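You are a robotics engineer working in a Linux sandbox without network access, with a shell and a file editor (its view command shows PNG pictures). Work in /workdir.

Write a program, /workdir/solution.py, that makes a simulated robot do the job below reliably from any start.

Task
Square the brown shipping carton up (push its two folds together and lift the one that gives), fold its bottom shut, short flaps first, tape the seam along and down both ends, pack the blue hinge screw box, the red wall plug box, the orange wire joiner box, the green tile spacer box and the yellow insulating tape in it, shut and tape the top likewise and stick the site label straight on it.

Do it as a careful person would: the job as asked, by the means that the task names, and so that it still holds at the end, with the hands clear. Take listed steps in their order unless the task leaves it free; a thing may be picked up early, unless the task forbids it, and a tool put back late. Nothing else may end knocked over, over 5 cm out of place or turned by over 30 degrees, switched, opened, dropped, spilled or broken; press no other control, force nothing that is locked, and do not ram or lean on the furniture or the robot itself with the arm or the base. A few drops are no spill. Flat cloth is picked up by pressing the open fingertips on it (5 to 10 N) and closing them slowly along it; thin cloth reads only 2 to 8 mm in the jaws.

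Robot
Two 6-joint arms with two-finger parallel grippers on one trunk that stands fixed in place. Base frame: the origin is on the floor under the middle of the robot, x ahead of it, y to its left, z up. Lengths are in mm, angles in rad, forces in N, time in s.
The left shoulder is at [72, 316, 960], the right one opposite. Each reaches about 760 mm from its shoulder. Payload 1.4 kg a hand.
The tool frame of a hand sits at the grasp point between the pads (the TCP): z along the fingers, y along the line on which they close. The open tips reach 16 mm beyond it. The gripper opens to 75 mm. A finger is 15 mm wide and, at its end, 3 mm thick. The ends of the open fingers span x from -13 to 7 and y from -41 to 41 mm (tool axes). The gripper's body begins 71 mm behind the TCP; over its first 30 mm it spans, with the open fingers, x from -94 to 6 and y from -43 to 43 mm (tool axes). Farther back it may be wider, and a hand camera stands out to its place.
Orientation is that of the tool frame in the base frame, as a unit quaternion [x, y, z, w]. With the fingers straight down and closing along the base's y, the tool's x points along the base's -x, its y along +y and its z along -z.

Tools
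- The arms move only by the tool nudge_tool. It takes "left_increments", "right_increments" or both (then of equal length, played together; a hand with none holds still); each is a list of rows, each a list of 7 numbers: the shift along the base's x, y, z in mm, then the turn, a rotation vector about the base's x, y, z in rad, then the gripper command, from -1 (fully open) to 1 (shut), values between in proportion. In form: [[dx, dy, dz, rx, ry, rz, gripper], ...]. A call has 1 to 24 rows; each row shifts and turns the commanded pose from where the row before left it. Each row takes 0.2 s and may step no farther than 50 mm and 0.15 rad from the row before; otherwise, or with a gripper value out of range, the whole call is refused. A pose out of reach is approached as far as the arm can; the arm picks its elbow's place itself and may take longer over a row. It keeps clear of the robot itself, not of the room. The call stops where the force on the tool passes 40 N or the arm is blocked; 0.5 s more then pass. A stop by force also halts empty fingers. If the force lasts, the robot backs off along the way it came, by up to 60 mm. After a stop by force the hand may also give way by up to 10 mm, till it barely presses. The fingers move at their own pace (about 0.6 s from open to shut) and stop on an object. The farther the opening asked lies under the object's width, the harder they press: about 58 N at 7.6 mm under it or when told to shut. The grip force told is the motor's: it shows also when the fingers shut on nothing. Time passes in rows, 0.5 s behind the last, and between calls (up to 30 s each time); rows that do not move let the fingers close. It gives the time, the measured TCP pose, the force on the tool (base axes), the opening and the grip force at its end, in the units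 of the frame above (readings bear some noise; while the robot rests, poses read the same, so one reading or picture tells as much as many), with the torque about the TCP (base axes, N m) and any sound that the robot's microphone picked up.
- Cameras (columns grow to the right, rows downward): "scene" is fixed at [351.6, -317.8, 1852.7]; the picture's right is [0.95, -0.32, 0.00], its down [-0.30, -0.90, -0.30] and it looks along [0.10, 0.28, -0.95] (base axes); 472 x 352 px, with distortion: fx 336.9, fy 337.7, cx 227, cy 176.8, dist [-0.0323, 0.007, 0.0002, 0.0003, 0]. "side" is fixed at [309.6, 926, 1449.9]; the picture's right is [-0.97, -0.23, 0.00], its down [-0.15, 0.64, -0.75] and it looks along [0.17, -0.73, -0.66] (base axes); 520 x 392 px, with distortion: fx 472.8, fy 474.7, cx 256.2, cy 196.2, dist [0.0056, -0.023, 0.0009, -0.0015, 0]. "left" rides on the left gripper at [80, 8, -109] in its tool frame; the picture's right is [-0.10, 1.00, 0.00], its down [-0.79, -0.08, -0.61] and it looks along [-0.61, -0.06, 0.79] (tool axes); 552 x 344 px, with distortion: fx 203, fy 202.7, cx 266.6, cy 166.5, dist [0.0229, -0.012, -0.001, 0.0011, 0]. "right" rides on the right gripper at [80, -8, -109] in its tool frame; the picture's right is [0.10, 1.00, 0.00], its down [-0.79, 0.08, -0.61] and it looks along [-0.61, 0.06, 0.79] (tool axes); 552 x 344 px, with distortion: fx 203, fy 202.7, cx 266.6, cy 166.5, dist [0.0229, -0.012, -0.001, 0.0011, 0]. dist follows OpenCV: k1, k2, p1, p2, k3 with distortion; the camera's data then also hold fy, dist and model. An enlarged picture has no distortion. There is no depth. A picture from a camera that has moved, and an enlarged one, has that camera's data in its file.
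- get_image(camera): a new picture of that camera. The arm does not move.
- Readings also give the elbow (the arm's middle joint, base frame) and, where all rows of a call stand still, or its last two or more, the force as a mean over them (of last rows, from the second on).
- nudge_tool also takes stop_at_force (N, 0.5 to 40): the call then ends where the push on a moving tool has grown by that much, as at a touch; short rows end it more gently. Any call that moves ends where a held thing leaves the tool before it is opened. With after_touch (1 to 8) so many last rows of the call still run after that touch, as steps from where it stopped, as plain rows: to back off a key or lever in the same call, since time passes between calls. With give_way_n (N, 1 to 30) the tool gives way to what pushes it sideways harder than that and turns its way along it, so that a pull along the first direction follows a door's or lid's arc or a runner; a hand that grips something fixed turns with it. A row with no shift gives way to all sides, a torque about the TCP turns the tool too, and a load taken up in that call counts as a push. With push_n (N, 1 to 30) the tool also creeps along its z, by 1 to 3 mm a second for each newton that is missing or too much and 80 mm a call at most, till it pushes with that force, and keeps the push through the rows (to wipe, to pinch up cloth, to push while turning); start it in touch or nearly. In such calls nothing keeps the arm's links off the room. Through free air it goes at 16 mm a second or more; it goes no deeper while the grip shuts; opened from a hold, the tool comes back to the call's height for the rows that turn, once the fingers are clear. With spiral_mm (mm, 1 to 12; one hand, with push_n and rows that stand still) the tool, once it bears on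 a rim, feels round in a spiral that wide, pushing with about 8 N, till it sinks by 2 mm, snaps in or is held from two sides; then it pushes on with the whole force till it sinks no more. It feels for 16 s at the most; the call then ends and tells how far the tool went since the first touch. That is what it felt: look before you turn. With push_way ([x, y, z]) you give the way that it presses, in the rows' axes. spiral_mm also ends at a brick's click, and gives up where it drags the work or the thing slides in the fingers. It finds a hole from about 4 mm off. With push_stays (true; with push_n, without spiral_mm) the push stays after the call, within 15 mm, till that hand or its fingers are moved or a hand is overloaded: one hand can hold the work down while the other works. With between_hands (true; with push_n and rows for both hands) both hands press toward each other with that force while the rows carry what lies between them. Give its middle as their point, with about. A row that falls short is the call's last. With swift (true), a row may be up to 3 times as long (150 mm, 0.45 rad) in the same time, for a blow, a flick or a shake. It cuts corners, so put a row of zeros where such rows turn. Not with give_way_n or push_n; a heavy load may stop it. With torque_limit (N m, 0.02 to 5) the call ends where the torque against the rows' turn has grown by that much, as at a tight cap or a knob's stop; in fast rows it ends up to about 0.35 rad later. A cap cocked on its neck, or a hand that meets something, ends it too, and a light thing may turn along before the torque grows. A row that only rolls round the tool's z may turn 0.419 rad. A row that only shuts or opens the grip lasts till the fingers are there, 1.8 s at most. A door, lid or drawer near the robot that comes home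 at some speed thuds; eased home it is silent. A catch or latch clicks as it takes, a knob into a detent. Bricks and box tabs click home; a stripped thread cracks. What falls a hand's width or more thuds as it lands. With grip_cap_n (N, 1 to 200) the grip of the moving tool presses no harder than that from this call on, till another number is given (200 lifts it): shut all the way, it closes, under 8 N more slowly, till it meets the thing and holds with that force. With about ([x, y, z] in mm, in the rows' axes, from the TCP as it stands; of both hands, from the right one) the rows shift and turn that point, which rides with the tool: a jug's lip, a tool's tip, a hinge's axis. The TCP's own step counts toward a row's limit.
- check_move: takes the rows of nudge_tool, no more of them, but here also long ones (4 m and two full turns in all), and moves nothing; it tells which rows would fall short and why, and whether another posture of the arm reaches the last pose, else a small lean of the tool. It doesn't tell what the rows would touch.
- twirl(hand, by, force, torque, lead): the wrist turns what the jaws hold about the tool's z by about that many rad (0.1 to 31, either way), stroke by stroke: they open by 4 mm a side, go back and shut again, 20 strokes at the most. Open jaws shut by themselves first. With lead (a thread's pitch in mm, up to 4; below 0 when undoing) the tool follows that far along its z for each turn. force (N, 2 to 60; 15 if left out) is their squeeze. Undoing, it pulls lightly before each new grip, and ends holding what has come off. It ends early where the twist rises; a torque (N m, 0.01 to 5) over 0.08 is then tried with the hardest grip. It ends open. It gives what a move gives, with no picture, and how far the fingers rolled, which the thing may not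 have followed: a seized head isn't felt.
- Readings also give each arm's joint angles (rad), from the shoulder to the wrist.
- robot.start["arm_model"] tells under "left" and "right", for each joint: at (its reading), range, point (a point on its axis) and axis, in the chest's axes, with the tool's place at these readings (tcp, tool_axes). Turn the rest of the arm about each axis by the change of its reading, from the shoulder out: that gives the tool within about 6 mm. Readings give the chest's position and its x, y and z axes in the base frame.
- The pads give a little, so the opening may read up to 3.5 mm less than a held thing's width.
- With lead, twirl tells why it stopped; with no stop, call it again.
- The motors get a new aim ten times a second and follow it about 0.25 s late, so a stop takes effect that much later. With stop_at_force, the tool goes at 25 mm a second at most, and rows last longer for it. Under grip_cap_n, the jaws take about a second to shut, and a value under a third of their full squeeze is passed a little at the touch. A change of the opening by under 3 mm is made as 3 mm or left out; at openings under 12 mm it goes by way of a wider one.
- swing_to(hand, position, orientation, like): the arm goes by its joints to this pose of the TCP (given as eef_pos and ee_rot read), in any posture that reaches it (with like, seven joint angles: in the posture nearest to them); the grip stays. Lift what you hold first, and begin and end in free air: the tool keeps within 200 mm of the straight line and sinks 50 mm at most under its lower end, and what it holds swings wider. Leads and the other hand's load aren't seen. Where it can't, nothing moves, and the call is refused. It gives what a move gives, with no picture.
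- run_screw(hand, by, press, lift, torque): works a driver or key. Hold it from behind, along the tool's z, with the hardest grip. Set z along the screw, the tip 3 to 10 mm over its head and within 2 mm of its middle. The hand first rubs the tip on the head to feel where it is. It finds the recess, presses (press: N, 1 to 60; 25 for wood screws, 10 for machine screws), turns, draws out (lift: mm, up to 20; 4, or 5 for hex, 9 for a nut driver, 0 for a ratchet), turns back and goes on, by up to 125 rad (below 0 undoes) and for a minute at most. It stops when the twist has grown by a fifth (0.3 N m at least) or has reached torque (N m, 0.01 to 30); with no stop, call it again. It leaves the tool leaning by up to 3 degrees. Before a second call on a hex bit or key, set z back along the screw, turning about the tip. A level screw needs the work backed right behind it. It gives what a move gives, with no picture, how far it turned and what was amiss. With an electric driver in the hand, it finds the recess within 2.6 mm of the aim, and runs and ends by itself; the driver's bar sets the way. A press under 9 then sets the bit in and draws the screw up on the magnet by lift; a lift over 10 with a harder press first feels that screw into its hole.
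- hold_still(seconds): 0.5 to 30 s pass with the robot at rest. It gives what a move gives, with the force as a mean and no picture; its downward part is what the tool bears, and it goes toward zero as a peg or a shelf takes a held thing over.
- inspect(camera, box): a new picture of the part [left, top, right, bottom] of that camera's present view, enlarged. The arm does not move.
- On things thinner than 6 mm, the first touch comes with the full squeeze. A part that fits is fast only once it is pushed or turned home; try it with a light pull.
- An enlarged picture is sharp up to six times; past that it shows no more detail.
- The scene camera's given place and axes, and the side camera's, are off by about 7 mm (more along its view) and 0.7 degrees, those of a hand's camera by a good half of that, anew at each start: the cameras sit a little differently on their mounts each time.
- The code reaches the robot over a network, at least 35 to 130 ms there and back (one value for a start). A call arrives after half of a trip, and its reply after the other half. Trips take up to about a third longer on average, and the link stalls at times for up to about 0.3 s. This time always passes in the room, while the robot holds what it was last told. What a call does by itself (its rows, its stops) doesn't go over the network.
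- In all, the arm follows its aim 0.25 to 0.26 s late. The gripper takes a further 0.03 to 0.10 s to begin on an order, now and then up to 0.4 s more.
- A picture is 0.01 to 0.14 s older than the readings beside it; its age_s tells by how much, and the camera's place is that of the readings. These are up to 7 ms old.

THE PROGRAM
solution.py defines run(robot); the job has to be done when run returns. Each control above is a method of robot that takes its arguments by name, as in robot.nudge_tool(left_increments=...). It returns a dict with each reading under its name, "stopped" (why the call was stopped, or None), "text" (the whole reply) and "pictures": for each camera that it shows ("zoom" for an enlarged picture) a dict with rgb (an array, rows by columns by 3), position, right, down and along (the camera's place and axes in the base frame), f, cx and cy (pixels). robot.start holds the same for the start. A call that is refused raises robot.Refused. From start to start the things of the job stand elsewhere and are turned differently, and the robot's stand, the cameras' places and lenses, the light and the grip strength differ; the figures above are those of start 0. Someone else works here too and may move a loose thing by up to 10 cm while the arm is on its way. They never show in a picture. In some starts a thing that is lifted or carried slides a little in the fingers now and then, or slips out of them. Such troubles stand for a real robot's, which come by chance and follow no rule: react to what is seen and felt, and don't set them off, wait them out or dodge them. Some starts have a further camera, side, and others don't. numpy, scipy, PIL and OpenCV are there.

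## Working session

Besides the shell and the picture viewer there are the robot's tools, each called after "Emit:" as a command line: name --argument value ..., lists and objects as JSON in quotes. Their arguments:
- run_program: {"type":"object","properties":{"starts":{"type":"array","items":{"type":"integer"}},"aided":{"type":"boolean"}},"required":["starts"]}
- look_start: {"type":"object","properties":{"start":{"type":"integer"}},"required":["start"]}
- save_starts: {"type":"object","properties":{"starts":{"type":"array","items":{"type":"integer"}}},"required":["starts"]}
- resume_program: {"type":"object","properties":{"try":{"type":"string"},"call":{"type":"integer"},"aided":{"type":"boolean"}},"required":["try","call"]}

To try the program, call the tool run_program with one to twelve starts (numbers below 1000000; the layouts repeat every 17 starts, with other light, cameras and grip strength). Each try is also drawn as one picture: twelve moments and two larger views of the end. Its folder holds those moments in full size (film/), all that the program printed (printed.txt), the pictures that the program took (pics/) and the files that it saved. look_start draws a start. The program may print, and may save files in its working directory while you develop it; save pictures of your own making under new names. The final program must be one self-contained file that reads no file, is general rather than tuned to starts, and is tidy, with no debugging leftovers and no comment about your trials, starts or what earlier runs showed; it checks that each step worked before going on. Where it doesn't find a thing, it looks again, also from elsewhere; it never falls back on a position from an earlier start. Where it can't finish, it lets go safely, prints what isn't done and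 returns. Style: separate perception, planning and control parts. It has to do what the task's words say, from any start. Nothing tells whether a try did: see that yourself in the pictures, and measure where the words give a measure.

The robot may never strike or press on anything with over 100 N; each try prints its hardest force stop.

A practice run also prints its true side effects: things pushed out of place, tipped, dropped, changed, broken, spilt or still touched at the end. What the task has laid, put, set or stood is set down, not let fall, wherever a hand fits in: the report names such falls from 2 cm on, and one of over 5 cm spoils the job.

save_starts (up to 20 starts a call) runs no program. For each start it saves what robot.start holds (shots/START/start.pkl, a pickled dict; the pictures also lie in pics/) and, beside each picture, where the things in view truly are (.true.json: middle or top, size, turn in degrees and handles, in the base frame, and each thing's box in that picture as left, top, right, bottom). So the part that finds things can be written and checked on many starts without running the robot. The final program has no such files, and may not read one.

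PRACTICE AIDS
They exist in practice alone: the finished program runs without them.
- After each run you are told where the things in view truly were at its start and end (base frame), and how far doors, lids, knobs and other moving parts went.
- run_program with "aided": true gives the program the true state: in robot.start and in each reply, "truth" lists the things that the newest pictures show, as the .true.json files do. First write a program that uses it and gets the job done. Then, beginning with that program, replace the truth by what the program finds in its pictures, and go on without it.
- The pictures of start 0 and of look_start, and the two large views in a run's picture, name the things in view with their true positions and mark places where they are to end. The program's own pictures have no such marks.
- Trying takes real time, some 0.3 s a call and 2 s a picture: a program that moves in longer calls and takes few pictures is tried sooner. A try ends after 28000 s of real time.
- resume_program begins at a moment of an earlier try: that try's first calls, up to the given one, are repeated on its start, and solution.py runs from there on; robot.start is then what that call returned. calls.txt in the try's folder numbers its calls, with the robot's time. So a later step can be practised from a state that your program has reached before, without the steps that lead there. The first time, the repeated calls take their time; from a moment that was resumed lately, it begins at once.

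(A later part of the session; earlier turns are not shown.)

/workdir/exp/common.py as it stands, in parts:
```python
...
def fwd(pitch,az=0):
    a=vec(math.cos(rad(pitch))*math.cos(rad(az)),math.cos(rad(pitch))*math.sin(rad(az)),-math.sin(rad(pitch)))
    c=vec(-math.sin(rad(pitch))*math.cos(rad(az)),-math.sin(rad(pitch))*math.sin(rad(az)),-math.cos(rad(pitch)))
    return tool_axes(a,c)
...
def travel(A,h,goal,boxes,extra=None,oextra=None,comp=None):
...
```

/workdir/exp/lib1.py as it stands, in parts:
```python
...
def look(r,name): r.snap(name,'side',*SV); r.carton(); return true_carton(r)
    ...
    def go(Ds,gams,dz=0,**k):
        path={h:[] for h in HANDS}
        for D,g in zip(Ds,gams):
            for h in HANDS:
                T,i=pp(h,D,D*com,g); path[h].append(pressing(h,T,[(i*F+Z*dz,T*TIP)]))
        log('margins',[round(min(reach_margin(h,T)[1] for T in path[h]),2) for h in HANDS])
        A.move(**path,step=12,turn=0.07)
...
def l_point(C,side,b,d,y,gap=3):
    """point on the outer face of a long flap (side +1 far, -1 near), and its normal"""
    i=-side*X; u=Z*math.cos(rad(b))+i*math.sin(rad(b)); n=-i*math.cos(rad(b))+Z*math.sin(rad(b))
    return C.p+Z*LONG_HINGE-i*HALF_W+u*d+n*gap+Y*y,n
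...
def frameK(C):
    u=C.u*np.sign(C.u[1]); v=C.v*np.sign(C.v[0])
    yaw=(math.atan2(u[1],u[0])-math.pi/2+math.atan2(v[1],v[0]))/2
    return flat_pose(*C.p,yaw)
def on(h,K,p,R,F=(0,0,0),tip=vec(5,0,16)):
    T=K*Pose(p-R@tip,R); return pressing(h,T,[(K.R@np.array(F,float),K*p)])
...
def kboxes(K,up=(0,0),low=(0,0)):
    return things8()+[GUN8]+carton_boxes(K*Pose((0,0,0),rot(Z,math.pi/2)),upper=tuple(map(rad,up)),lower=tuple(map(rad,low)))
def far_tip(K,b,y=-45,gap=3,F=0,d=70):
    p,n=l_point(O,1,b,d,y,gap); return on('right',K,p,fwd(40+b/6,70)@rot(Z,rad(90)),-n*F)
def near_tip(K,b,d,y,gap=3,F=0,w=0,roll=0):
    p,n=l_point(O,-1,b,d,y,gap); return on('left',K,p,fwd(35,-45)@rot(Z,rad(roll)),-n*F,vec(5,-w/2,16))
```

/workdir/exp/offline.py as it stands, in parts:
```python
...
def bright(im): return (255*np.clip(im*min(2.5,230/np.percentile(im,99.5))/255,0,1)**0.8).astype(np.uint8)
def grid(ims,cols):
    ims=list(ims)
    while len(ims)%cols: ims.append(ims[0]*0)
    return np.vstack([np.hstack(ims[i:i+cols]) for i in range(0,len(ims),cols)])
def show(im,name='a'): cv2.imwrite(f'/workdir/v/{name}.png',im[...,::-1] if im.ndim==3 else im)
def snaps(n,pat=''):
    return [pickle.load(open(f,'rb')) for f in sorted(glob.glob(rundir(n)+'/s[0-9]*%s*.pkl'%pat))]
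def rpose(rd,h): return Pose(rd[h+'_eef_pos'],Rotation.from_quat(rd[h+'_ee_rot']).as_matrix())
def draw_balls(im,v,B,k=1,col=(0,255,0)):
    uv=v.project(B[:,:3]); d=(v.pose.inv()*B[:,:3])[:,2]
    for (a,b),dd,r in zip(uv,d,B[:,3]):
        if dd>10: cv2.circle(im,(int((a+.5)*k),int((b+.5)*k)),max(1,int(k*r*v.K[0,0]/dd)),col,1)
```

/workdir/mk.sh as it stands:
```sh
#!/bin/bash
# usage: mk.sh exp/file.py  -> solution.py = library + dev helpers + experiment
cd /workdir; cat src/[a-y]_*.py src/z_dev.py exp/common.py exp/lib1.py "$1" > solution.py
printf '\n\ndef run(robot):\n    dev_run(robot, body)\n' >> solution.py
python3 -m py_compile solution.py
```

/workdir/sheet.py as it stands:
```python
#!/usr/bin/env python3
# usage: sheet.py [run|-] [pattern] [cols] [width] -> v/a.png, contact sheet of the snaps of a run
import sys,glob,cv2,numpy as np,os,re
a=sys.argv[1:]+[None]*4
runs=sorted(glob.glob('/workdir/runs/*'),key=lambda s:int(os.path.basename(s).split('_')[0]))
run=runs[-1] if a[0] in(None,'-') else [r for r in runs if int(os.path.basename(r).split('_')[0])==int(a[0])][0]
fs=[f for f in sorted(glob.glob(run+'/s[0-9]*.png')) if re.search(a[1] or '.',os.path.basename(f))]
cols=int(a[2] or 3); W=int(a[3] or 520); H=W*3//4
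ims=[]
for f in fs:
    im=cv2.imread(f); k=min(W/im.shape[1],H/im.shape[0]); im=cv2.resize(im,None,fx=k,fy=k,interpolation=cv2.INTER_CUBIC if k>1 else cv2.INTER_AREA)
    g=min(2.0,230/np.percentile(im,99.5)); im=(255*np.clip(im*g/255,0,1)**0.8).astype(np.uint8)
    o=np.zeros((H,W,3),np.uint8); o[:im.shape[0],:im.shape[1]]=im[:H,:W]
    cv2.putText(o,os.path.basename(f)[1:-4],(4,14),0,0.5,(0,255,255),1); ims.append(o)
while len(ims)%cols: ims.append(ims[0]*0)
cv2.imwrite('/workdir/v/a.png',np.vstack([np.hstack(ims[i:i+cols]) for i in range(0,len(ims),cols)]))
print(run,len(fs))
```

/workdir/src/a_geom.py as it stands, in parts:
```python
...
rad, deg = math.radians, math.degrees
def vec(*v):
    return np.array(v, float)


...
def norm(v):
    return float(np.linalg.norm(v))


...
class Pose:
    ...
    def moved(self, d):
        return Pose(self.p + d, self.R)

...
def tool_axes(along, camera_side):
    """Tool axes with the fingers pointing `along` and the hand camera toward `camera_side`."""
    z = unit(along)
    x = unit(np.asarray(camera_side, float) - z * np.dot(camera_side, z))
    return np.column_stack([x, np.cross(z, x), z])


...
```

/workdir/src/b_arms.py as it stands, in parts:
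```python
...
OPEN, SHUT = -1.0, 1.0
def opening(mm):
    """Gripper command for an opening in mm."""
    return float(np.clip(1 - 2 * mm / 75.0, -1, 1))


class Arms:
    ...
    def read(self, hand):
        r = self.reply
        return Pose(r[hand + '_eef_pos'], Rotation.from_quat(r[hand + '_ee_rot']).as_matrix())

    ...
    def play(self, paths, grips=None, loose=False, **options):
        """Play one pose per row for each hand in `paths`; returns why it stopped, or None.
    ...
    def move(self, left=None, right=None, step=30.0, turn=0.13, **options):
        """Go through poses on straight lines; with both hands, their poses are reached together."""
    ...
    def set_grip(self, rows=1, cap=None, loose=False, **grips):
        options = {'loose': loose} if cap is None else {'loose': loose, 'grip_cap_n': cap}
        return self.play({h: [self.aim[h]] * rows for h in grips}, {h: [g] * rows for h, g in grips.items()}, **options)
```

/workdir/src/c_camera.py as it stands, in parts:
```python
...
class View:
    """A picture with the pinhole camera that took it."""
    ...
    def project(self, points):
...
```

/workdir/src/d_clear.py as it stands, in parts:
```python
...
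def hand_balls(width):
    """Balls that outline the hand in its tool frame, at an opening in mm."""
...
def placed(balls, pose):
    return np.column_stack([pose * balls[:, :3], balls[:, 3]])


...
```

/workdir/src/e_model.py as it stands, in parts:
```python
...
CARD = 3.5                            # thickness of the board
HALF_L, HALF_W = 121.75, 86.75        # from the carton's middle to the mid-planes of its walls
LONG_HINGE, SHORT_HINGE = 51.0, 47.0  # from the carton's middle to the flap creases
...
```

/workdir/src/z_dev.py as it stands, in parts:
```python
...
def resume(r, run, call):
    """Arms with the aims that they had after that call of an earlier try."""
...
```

View /workdir/v/a.png

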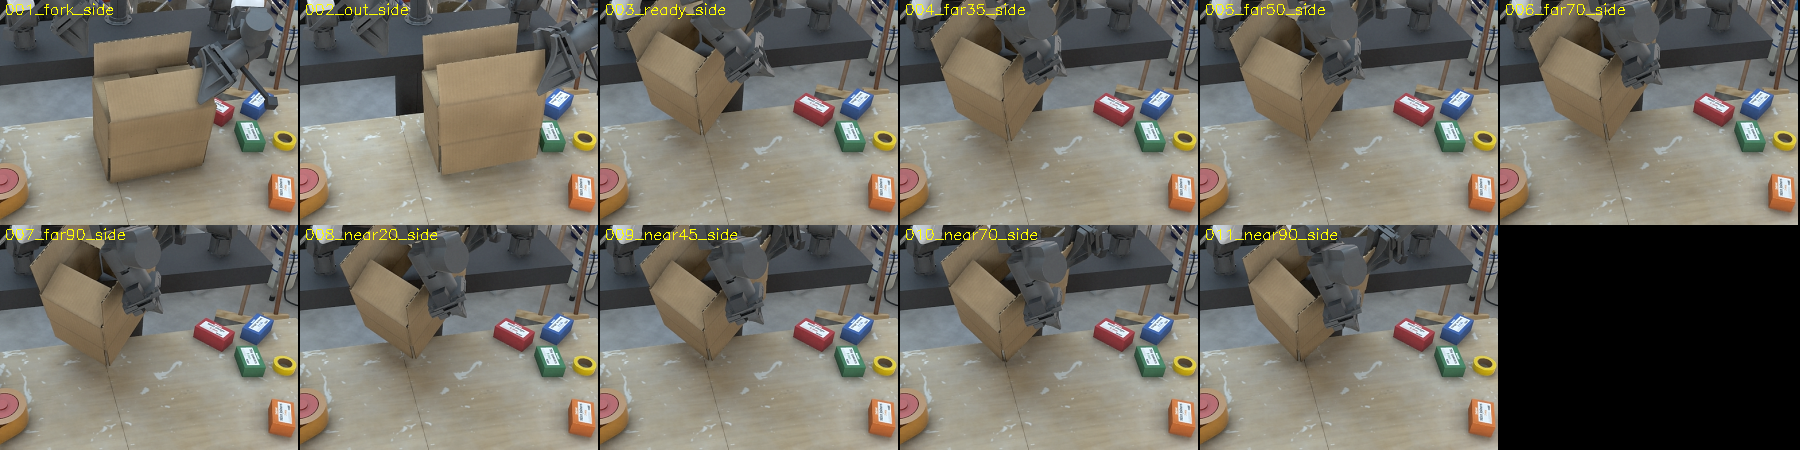

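```bash
cd /workdir; python3 - <<'E'
exec(open('exp/offline.py').read())
ims=[]
for p,rd,T in snaps(38,'fork')+snaps(38,'out'):
    v=View(p); k=3; im=cv2.resize(bright(v.rgb),None,fx=k,fy=k,interpolation=cv2.INTER_CUBIC)
    H=rpose(rd,'left'); c=(v.project(H.p+vec(0,20,30))*k).astype(int)
    im2=im.copy(); draw_balls(im2,v,placed(hand_balls(round(rd['left_grip_width'])),H),k)
    x=min(c[0],im.shape[1]-240)
    ims+=[i[max(0,c[1]-240):max(0,c[1]-240)+480,x-240:x+240] for i in(im,im2)]
    print({k:(t['centre'],t.get('now')) for k,t in T.items() if 'bottom' in k})
show(grid(ims,4))
E
```

```text
{'carton left bottom flap': ([432.0, 55.0, 924.0], 89.6), 'carton back bottom flap': ([494.0, -22.0, 957.0], 47.2), 'carton right bottom flap': ([446.0, -101.0, 925.0], 88.7), 'carton front bottom flap': ([352.0, -26.0, 971.0], -0.1)}
{'carton left bottom flap': ([424.0, 126.0, 946.0], 83.0), 'carton back bottom flap': ([496.0, 44.0, 992.0], 15.4), 'carton right bottom flap': ([430.0, -31.0, 936.0], 88.1), 'carton front bottom flap': ([352.0, -26.0, 971.0], -0.1)}
```

View /workdir/v/a.png

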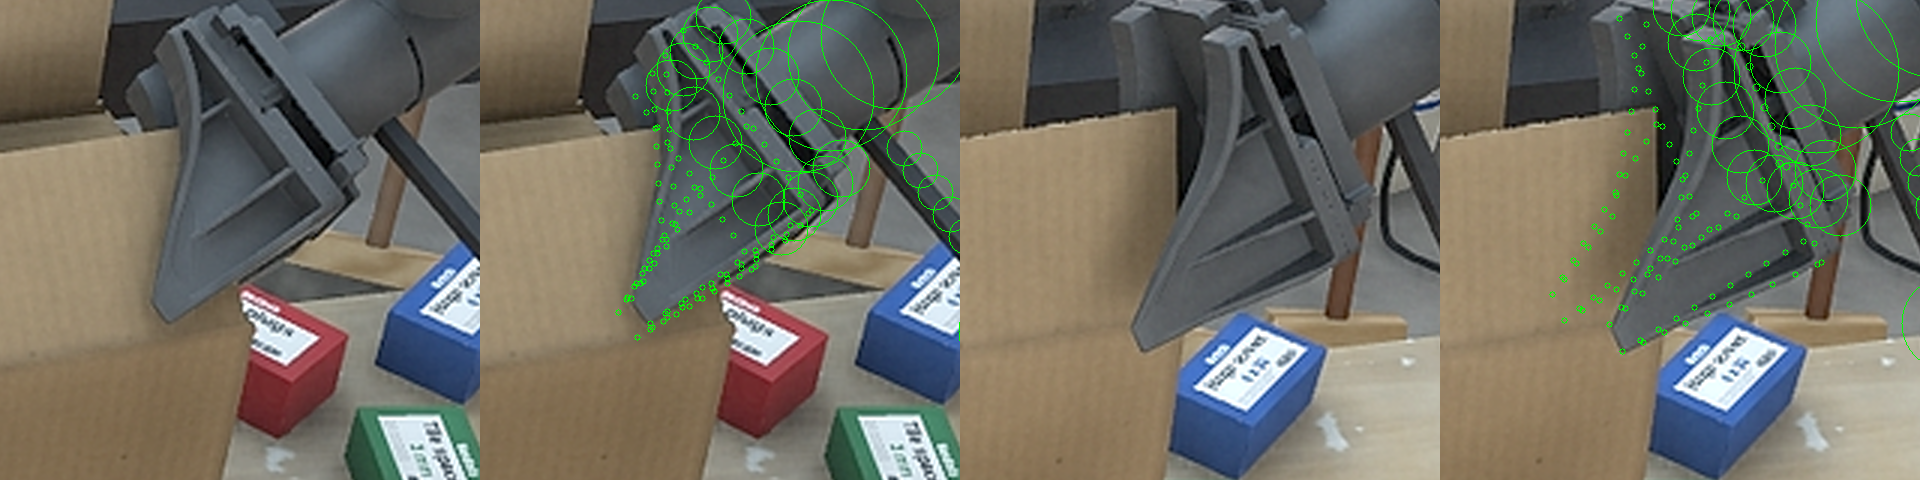

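```bash
cd /workdir; cat >> exp/lib1.py <<'E'
def forkK(K,lam,w,inside,depth,d=45,F=(0,0,0),sig=65):
    l=rad(lam); n=vec(math.cos(l),0,math.sin(l)); up=vec(-math.sin(l),0,math.cos(l))
    R=tool_axes(-Y*math.sin(rad(sig))-up*math.cos(rad(sig)),-up)
    tip=vec(HALF_W-inside,HALF_L-d,SHORT_HINGE+CARD/2-depth)
    return on('left',K,tip,R,F,vec(7,0,16)-R.T@n*(w/2+3))
def astride(K,b,w,up,d=45,lead=0):
    """fork centred on the far flap at angle b, tips `up` from the hinge"""
    p,n=l_point(O,1,b,up,HALF_L-d,0); l=rad(b+lead); u=vec(-math.sin(l),0,math.cos(l))
    return on('left',K,p,tool_axes(-Y*math.sin(rad(65))-u*math.cos(rad(65)),-u),(0,0,0),vec(7,0,16))
def do_fork(r,A,K,rest=66):
    boxes=kboxes(K,(rest,0))
    def right(a,F=0): return on('right',K,vec(-25,-HALF_L+60*math.sin(rad(a)),SHORT_HINGE+2+60*math.cos(rad(a))),fwd(50,75),(0,0,-F))
    travel(A,'right',right(rest-22),boxes)
    A.set_grip(left=opening(70))
    up=50*math.cos(rad(rest))+15
    travel(A,'left',forkK(K,15,70,28,-up,35),boxes)
    A.move(left=forkK(K,15,70,30,6,F=(0,0,-2.5)),right=[right(96,2)],step=8); look(r,'down')
    for steps in ([(18,55,30,6),(22,48,30,6),(26,42,30,6)],[(30,37,30,5),(34,32,30,4),(38,28,30,2)],[(44,22,30,-3),(50,16,30,-9),(56,12,29,-14),(63,10,28,-12)]):
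        A.play({'left':[forkK(K,*s,F=(-2,0,-2.5)) for s in steps]},{'left':[opening(s[1]) for s in steps]},loose=True); look(r,'lam%d'%steps[-1][0])
    A.go('right',[right(50),right(45).moved(vec(0,-70,50))])
    S=((52,20),(44,30),(36,40),(30,45),(27,45))
    A.play({'left':[astride(K,b,w,30) for b,w in S]},{'left':[opening(w) for b,w in S]},loose=True); look(r,'loose')
    A.go('left',astride(K,27,45,55,-25))
    return frameK(look(r,'out'))
def do_long(r,A,K):
    A.set_grip(left=SHUT); boxes=kboxes(K,(84,0))+kboxes(K,(84,27))
    travel(A,'left',near_tip(K,0,40,-45,22),boxes)
    travel(A,'right',far_tip(K,22,gap=15).moved(Z*40),boxes); A.go('right',far_tip(K,22,gap=15))
    A.move(left=near_tip(K,0,40,-45),right=far_tip(K,27),step=8); look(r,'ready')
    a0=27
    for a in (45,70,90):
        bs=np.linspace(a0,a,4)[1:]; a0=a
        A.move(right=[far_tip(K,b,F=5) for b in bs],left=[near_tip(K,0,40,-45,F=max(0,5*math.cos(rad(b))-1.5*math.sin(rad(b)))) for b in bs],step=15)
        C=look(r,'far%d'%a)
    A.move(right=far_tip(K,90,F=14),left=[near_tip(K,0,40,-45,15),near_tip(K,0,72,-15,15)],step=15); A.go('left',near_tip(K,0,72,-15),step=8)
    a0=0
    for a in (20,45,70,90):
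        bs=np.linspace(a0,a,4)[1:]; a0=a
        A.move(left=[near_tip(K,b,72-b/15,-15+b/3,F=5) for b in bs],step=15); look(r,'near%d'%a)
E
cat > exp/h1.py <<'E'
def body(r):
    A=resume(r,33,138)
    K0=frameK(look(r,'a'))
    K=do_fork(r,A,K0)
    if norm(K.p-K0.p)<25: do_long(r,A,K)
E
./mk.sh exp/h1.py; ./dry.py 33 138
```

```text
dry done at 177 t 232
```

Emit:
resume_program --try "033_start8" --call 138 --aided true

```text
start 8: the program ran to its end; ended at 217 s after 19 calls; force stops 0; side effects: px carton back bottom is still touched; px carton left bottom is still touched; picture: runs/039_start8/film.png
truly, at the start (base frame, mm): brown shipping carton middle [470.0, 0.0, 742.0], turned -90.0 degrees; blue hinge screw box middle [334.0, 324.0, 759.0], turned 128.0 degrees; brown shipping carton inside top [425.0, 0.0, 828.0], turned -90.0 degrees; red wall plug box middle [338.0, 191.0, 760.0], turned 36.0 degrees; orange wire joiner box middle [647.0, 234.0, 758.0], turned 154.0 degrees; green tile spacer box middle [455.0, 246.0, 757.0], turned -9.0 degrees; yellow insulating tape middle [480.0, 332.0, 749.0], turned 23.0 degrees; site label middle [390.0, -515.0, 815.0], turned -90.0 degrees; brown shipping carton back bottom flap middle [376.0, -170.0, 752.0], turned to 0.0 degrees (shut 90.0, open 0.0); brown shipping carton front bottom flap middle [376.0, 0.0, 742.0], turned to 0.0 degrees (shut 90.0, open 0.0); brown shipping carton back wall middle [470.0, -170.0, 752.0], turned to 178.0 degrees (shut 90.0, open 0.0); brown shipping carton left bottom flap middle [380.0, 35.0, 749.0], turned to 0.0 degrees (shut 90.0, open 0.0); brown shipping carton left wall middle [470.0, 35.0, 749.0], turned to 2.0 degrees (shut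 90.0, open 0.0); brown shipping carton back top flap middle [564.0, -170.0, 752.0], turned to 0.0 degrees (shut 90.0, open 0.0); brown shipping carton right top flap middle [560.0, -205.0, 745.0], turned to -0.0 degrees (shut 90.0, open 0.0); brown shipping carton left top flap middle [560.0, 35.0, 749.0], turned to 0.0 degrees (shut 90.0, open 0.0)
truly, at the end (base frame, mm): brown shipping carton middle [324.0, 44.0, 875.0], turned -86.0 degrees; blue hinge screw box middle [334.0, 324.0, 759.0], turned 128.0 degrees; brown shipping carton inside top [401.0, 49.0, 935.0], turned -86.0 degrees; red wall plug box middle [333.0, 199.0, 760.0], turned 32.0 degrees; orange wire joiner box middle [647.0, 234.0, 758.0], turned 154.0 degrees; green tile spacer box middle [455.0, 246.0, 757.0], turned -9.0 degrees; yellow insulating tape middle [480.0, 332.0, 749.0], turned 23.0 degrees; site label middle [390.0, -515.0, 815.0], turned -90.0 degrees; brown shipping carton back bottom flap middle [465.0, 46.0, 995.0], turned to 17.7 degrees (shut 90.0, open 0.0); brown shipping carton left bottom flap middle [393.0, 124.0, 941.0], turned to 85.5 degrees (shut 90.0, open 0.0); brown shipping carton back wall middle [495.0, 49.0, 907.0], turned to 92.3 degrees (shut 90.0, open 0.0); brown shipping carton left wall middle [401.0, 168.0, 892.0], turned to 87.7 degrees (shut 90.0, open 0.0); brown shipping carton right bottom flap middle [408.0, -33.0, 938.0], turned to 88.2 degrees (shut 90.0, open 0.0); brown shipping carton right wall middle [418.0, -75.0, 890.0], turned to 87.7 degrees (shut 90.0, open 0.0); brown shipping carton back top flap middle [512.0, 51.0, 815.0], turned to -0.8 degrees (shut 90.0, open 0.0); brown shipping carton left top flap middle [417.0, 170.0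, 804.0], turned to 0.2 degrees (shut 90.0, open 0.0)
truly, parts that move: brown shipping carton back bottom flap turns from 90 (shut) to 0 (open) degrees: 0 at the start, -0.1 to 49.1 on the way, 17.7 at the end; brown shipping carton front bottom flap turns from 90 (shut) to 0 (open) degrees: 0 at the start, -0.1 to 0 on the way, -0.1 at the end; brown shipping carton back wall turns from 90 (shut) to 0 (open) degrees: 178 at the start, 92.3 to 178 on the way, 92.3 at the end; brown shipping carton left bottom flap turns from 90 (shut) to 0 (open) degrees: 0 at the start, 0 to 98.1 on the way, 85.5 at the end; brown shipping carton left wall turns from 90 (shut) to 0 (open) degrees: 2 at the start, 2 to 87.7 on the way, 87.7 at the end; brown shipping carton back top flap turns from 90 (shut) to 0 (open) degrees: 0 at the start, -0.8 to 0 on the way, -0.8 at the end; brown shipping carton right top flap turns from 90 (shut) to 0 (open) degrees: -0 at the start, -0 to -0 on the way, 0 at the end; brown shipping carton left top flap turns from 90 (shut) to 0 (open) degrees: 0 at the start, 0 to 0.2 on the way, 0.2 at the end
```

```bash
cd /workdir; ./lg | grep -v TRUE | cut -c1-200; ./sheet.py - . 5 340
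```

```text
CARTON carton [355.0, -26.0, 876.0] yaw -88.0 tilt 90 bbf=-0.1 bw=92.3 fbf=-0.1 lbf=63.7 ltf=-0 lw=87.7 rbf=69.2 rtf=0 rw=87.7
 travel right clear 31 -> 23 margin 0.68
 #141 t199 nudge L [439.2 188.6 929.6] F[-0.1 -0.2 -0.2] w0.0 R [416.7 -113.9 984.4] F[-1.2 -0.2 -0.5] w0.0
 #142 t200 nudge L [439. 188.5 930. ] F[-0.8 -0.4 -0.5] w70.2 R [416.6 -114. 984.4] F[-0.5 -0.2 -0.6] w0.0
 travel left clear 74 -> 20 margin 0.43
 #143 t203 nudge L [531.8 73.6 987.3] F[1. -0.2 0.2] w70.2 R [416.7 -114.2 984.5] F[-0.6 -0.3 1.4] w0.0
 #144 t205 nudge L [533. 64.8 947.9] F[0.7 0.5 2.6] w70.2 R [416.7 -98.3 936.6] F[0.8 0.3 3.3] w0.0
CARTON carton [355.0, -26.0, 876.0] yaw -88.0 tilt 90 bbf=-0.1 bw=92.3 fbf=-0.1 ftf=0.9 lbf=87.9 lw=87.7 rbf=98.6 rtf=0 rw=87.7
 #146 t207 nudge L [505.5 60.7 938.7] F[-1. 1.3 2.6] w41.9 R [416.7 -97.8 936.8] F[0.2 -0.6 2.8] w0.0
CARTON carton [345.0, -31.0, 876.0] yaw -85.0 tilt 90 bbf=7.4 bw=92.3 fbf=-0.1 lbf=98 ltf=-0 lw=87.7 rbf=98.2 rtf=0 rw=87.7
 #148 t208 nudge L [493.7 59.9 940.2] F[2.9 0.3 4.2] w26.1 R [416.6 -97.4 936.6] F[0. 0.2 2.6] w0.0
CARTON carton [330.0, -44.0, 876.0] yaw -81.0 tilt 90 bbf=13.6 btf=-0.6 bw=92.3 fbf=-0.1 lbf=90.3 lw=87.7 rbf=97.5 rtf=0 rw=87.7
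 #150 t211 nudge L [480.6 60.8 936.8] F[0. 0.6 0.8] w9.0 R [418.2 -96. 938.5] F[1. -0.2 0.3] w0.0 stopped in row 4 (left hand): the held thing left the tool; the commanded pose is now the measured one
 #151 t212 nudge L [480.2 60.2 936.7] F[-1.2 1.5 6.8] w8.9 R [418.2 -96. 938.4] F[-0.3 -0.1 0.8] w0.0
CARTON carton [327.0, -43.0, 878.0] yaw -81.0 tilt 90 bbf=49.1 bw=92.3 fbf=-0.1 lbf=90.5 ltf=-0 lw=87.7 rbf=98.8 rtf=0 rw=87.7
 #153 t214 nudge L [479.8 59.8 936.9] F[0.1 1.3 6.2] w8.9 R [420.9 -180. 1041. ] F[-2. 0.5 -1.7] w0.0
 #154 t215 nudge L [504.9 62.9 962. ] F[-3.4 -0.7 -1.3] w45.2 R [420.9 -179.9 1041.1] F[-1. 0.8 -0.9] w0.0
CARTON carton [328.0, -29.0, 876.0] yaw -86.0 tilt 85 bbf=22.5 btf=-0.8 bw=92.3 fbf=-0.1 lbf=86.3 ltf=-0 lw=87.7 rbf=88.3 rw=87.7
 #156 t217 nudge L [494.4 132.7 977.5] F[2.6 -0.5 -2. ] w45.2 R [420.9 -179.8 1041.1] F[-0.2 -0.7 0. ] w0.0
CARTON carton [324.0, 44.0, 875.0] yaw -86.0 tilt 79 bbf=17.7 btf=-0.8 bw=92.3 lbf=85.5 ltf=0.2 lw=87.7 rbf=88.2 rw=87.7
/workdir/runs/039_start8 7
```

View /workdir/v/a.png

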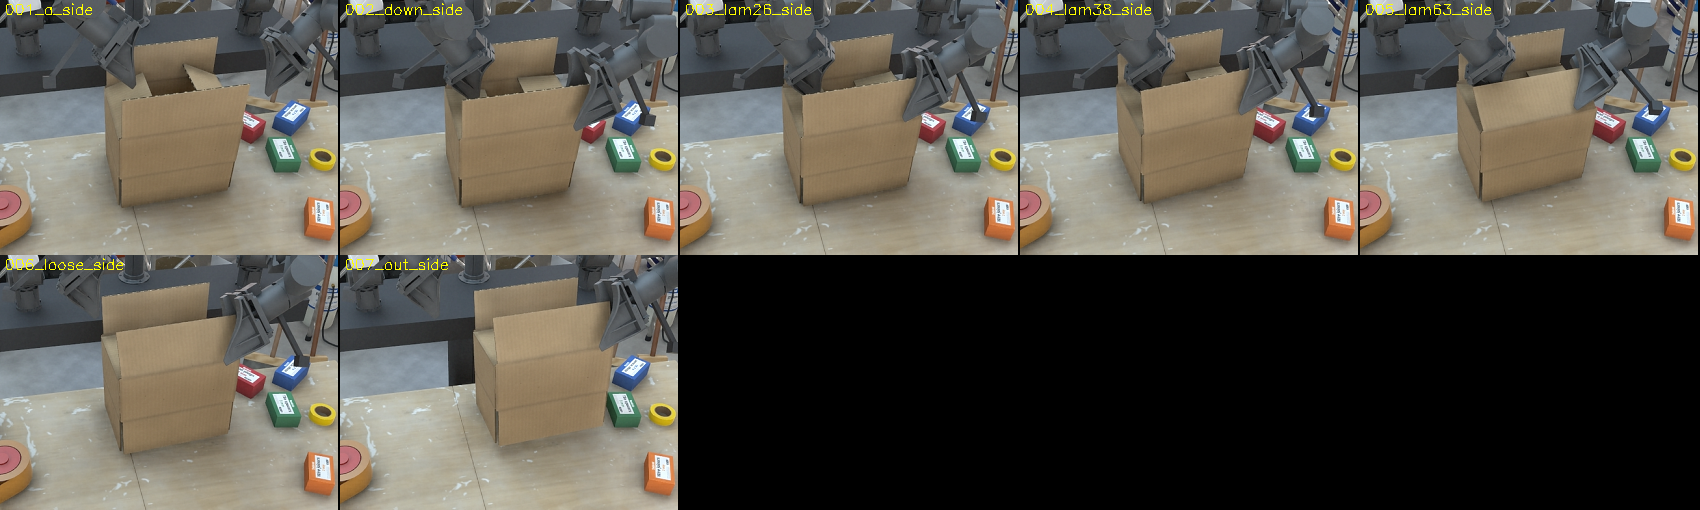

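```bash
cd /workdir && ls src exp && cat exp/h1.py
```

```text
exp:
common.py
e1.py
e2.py
e3.py
e4.py
e5.py
g1.py
g2.py
g3.py
h1.py
h2.py
h3.py
h4.py
lib1.py
offline.py
t_far.py
t_gun.py
t_ik.py
t_ortho.py
t_route.py
t_stiff.py
t_turn.py
t_turn2.py
t_turn3.py
t_turn4.py

src:
a_geom.py
b_arms.py
c_camera.py
d_clear.py
e_model.py
f_route.py
z_dev.py
def body(r):
    A=resume(r,33,138)
    K0=frameK(look(r,'a'))
    K=do_fork(r,A,K0)
    if norm(K.p-K0.p)<25: do_long(r,A,K)
```

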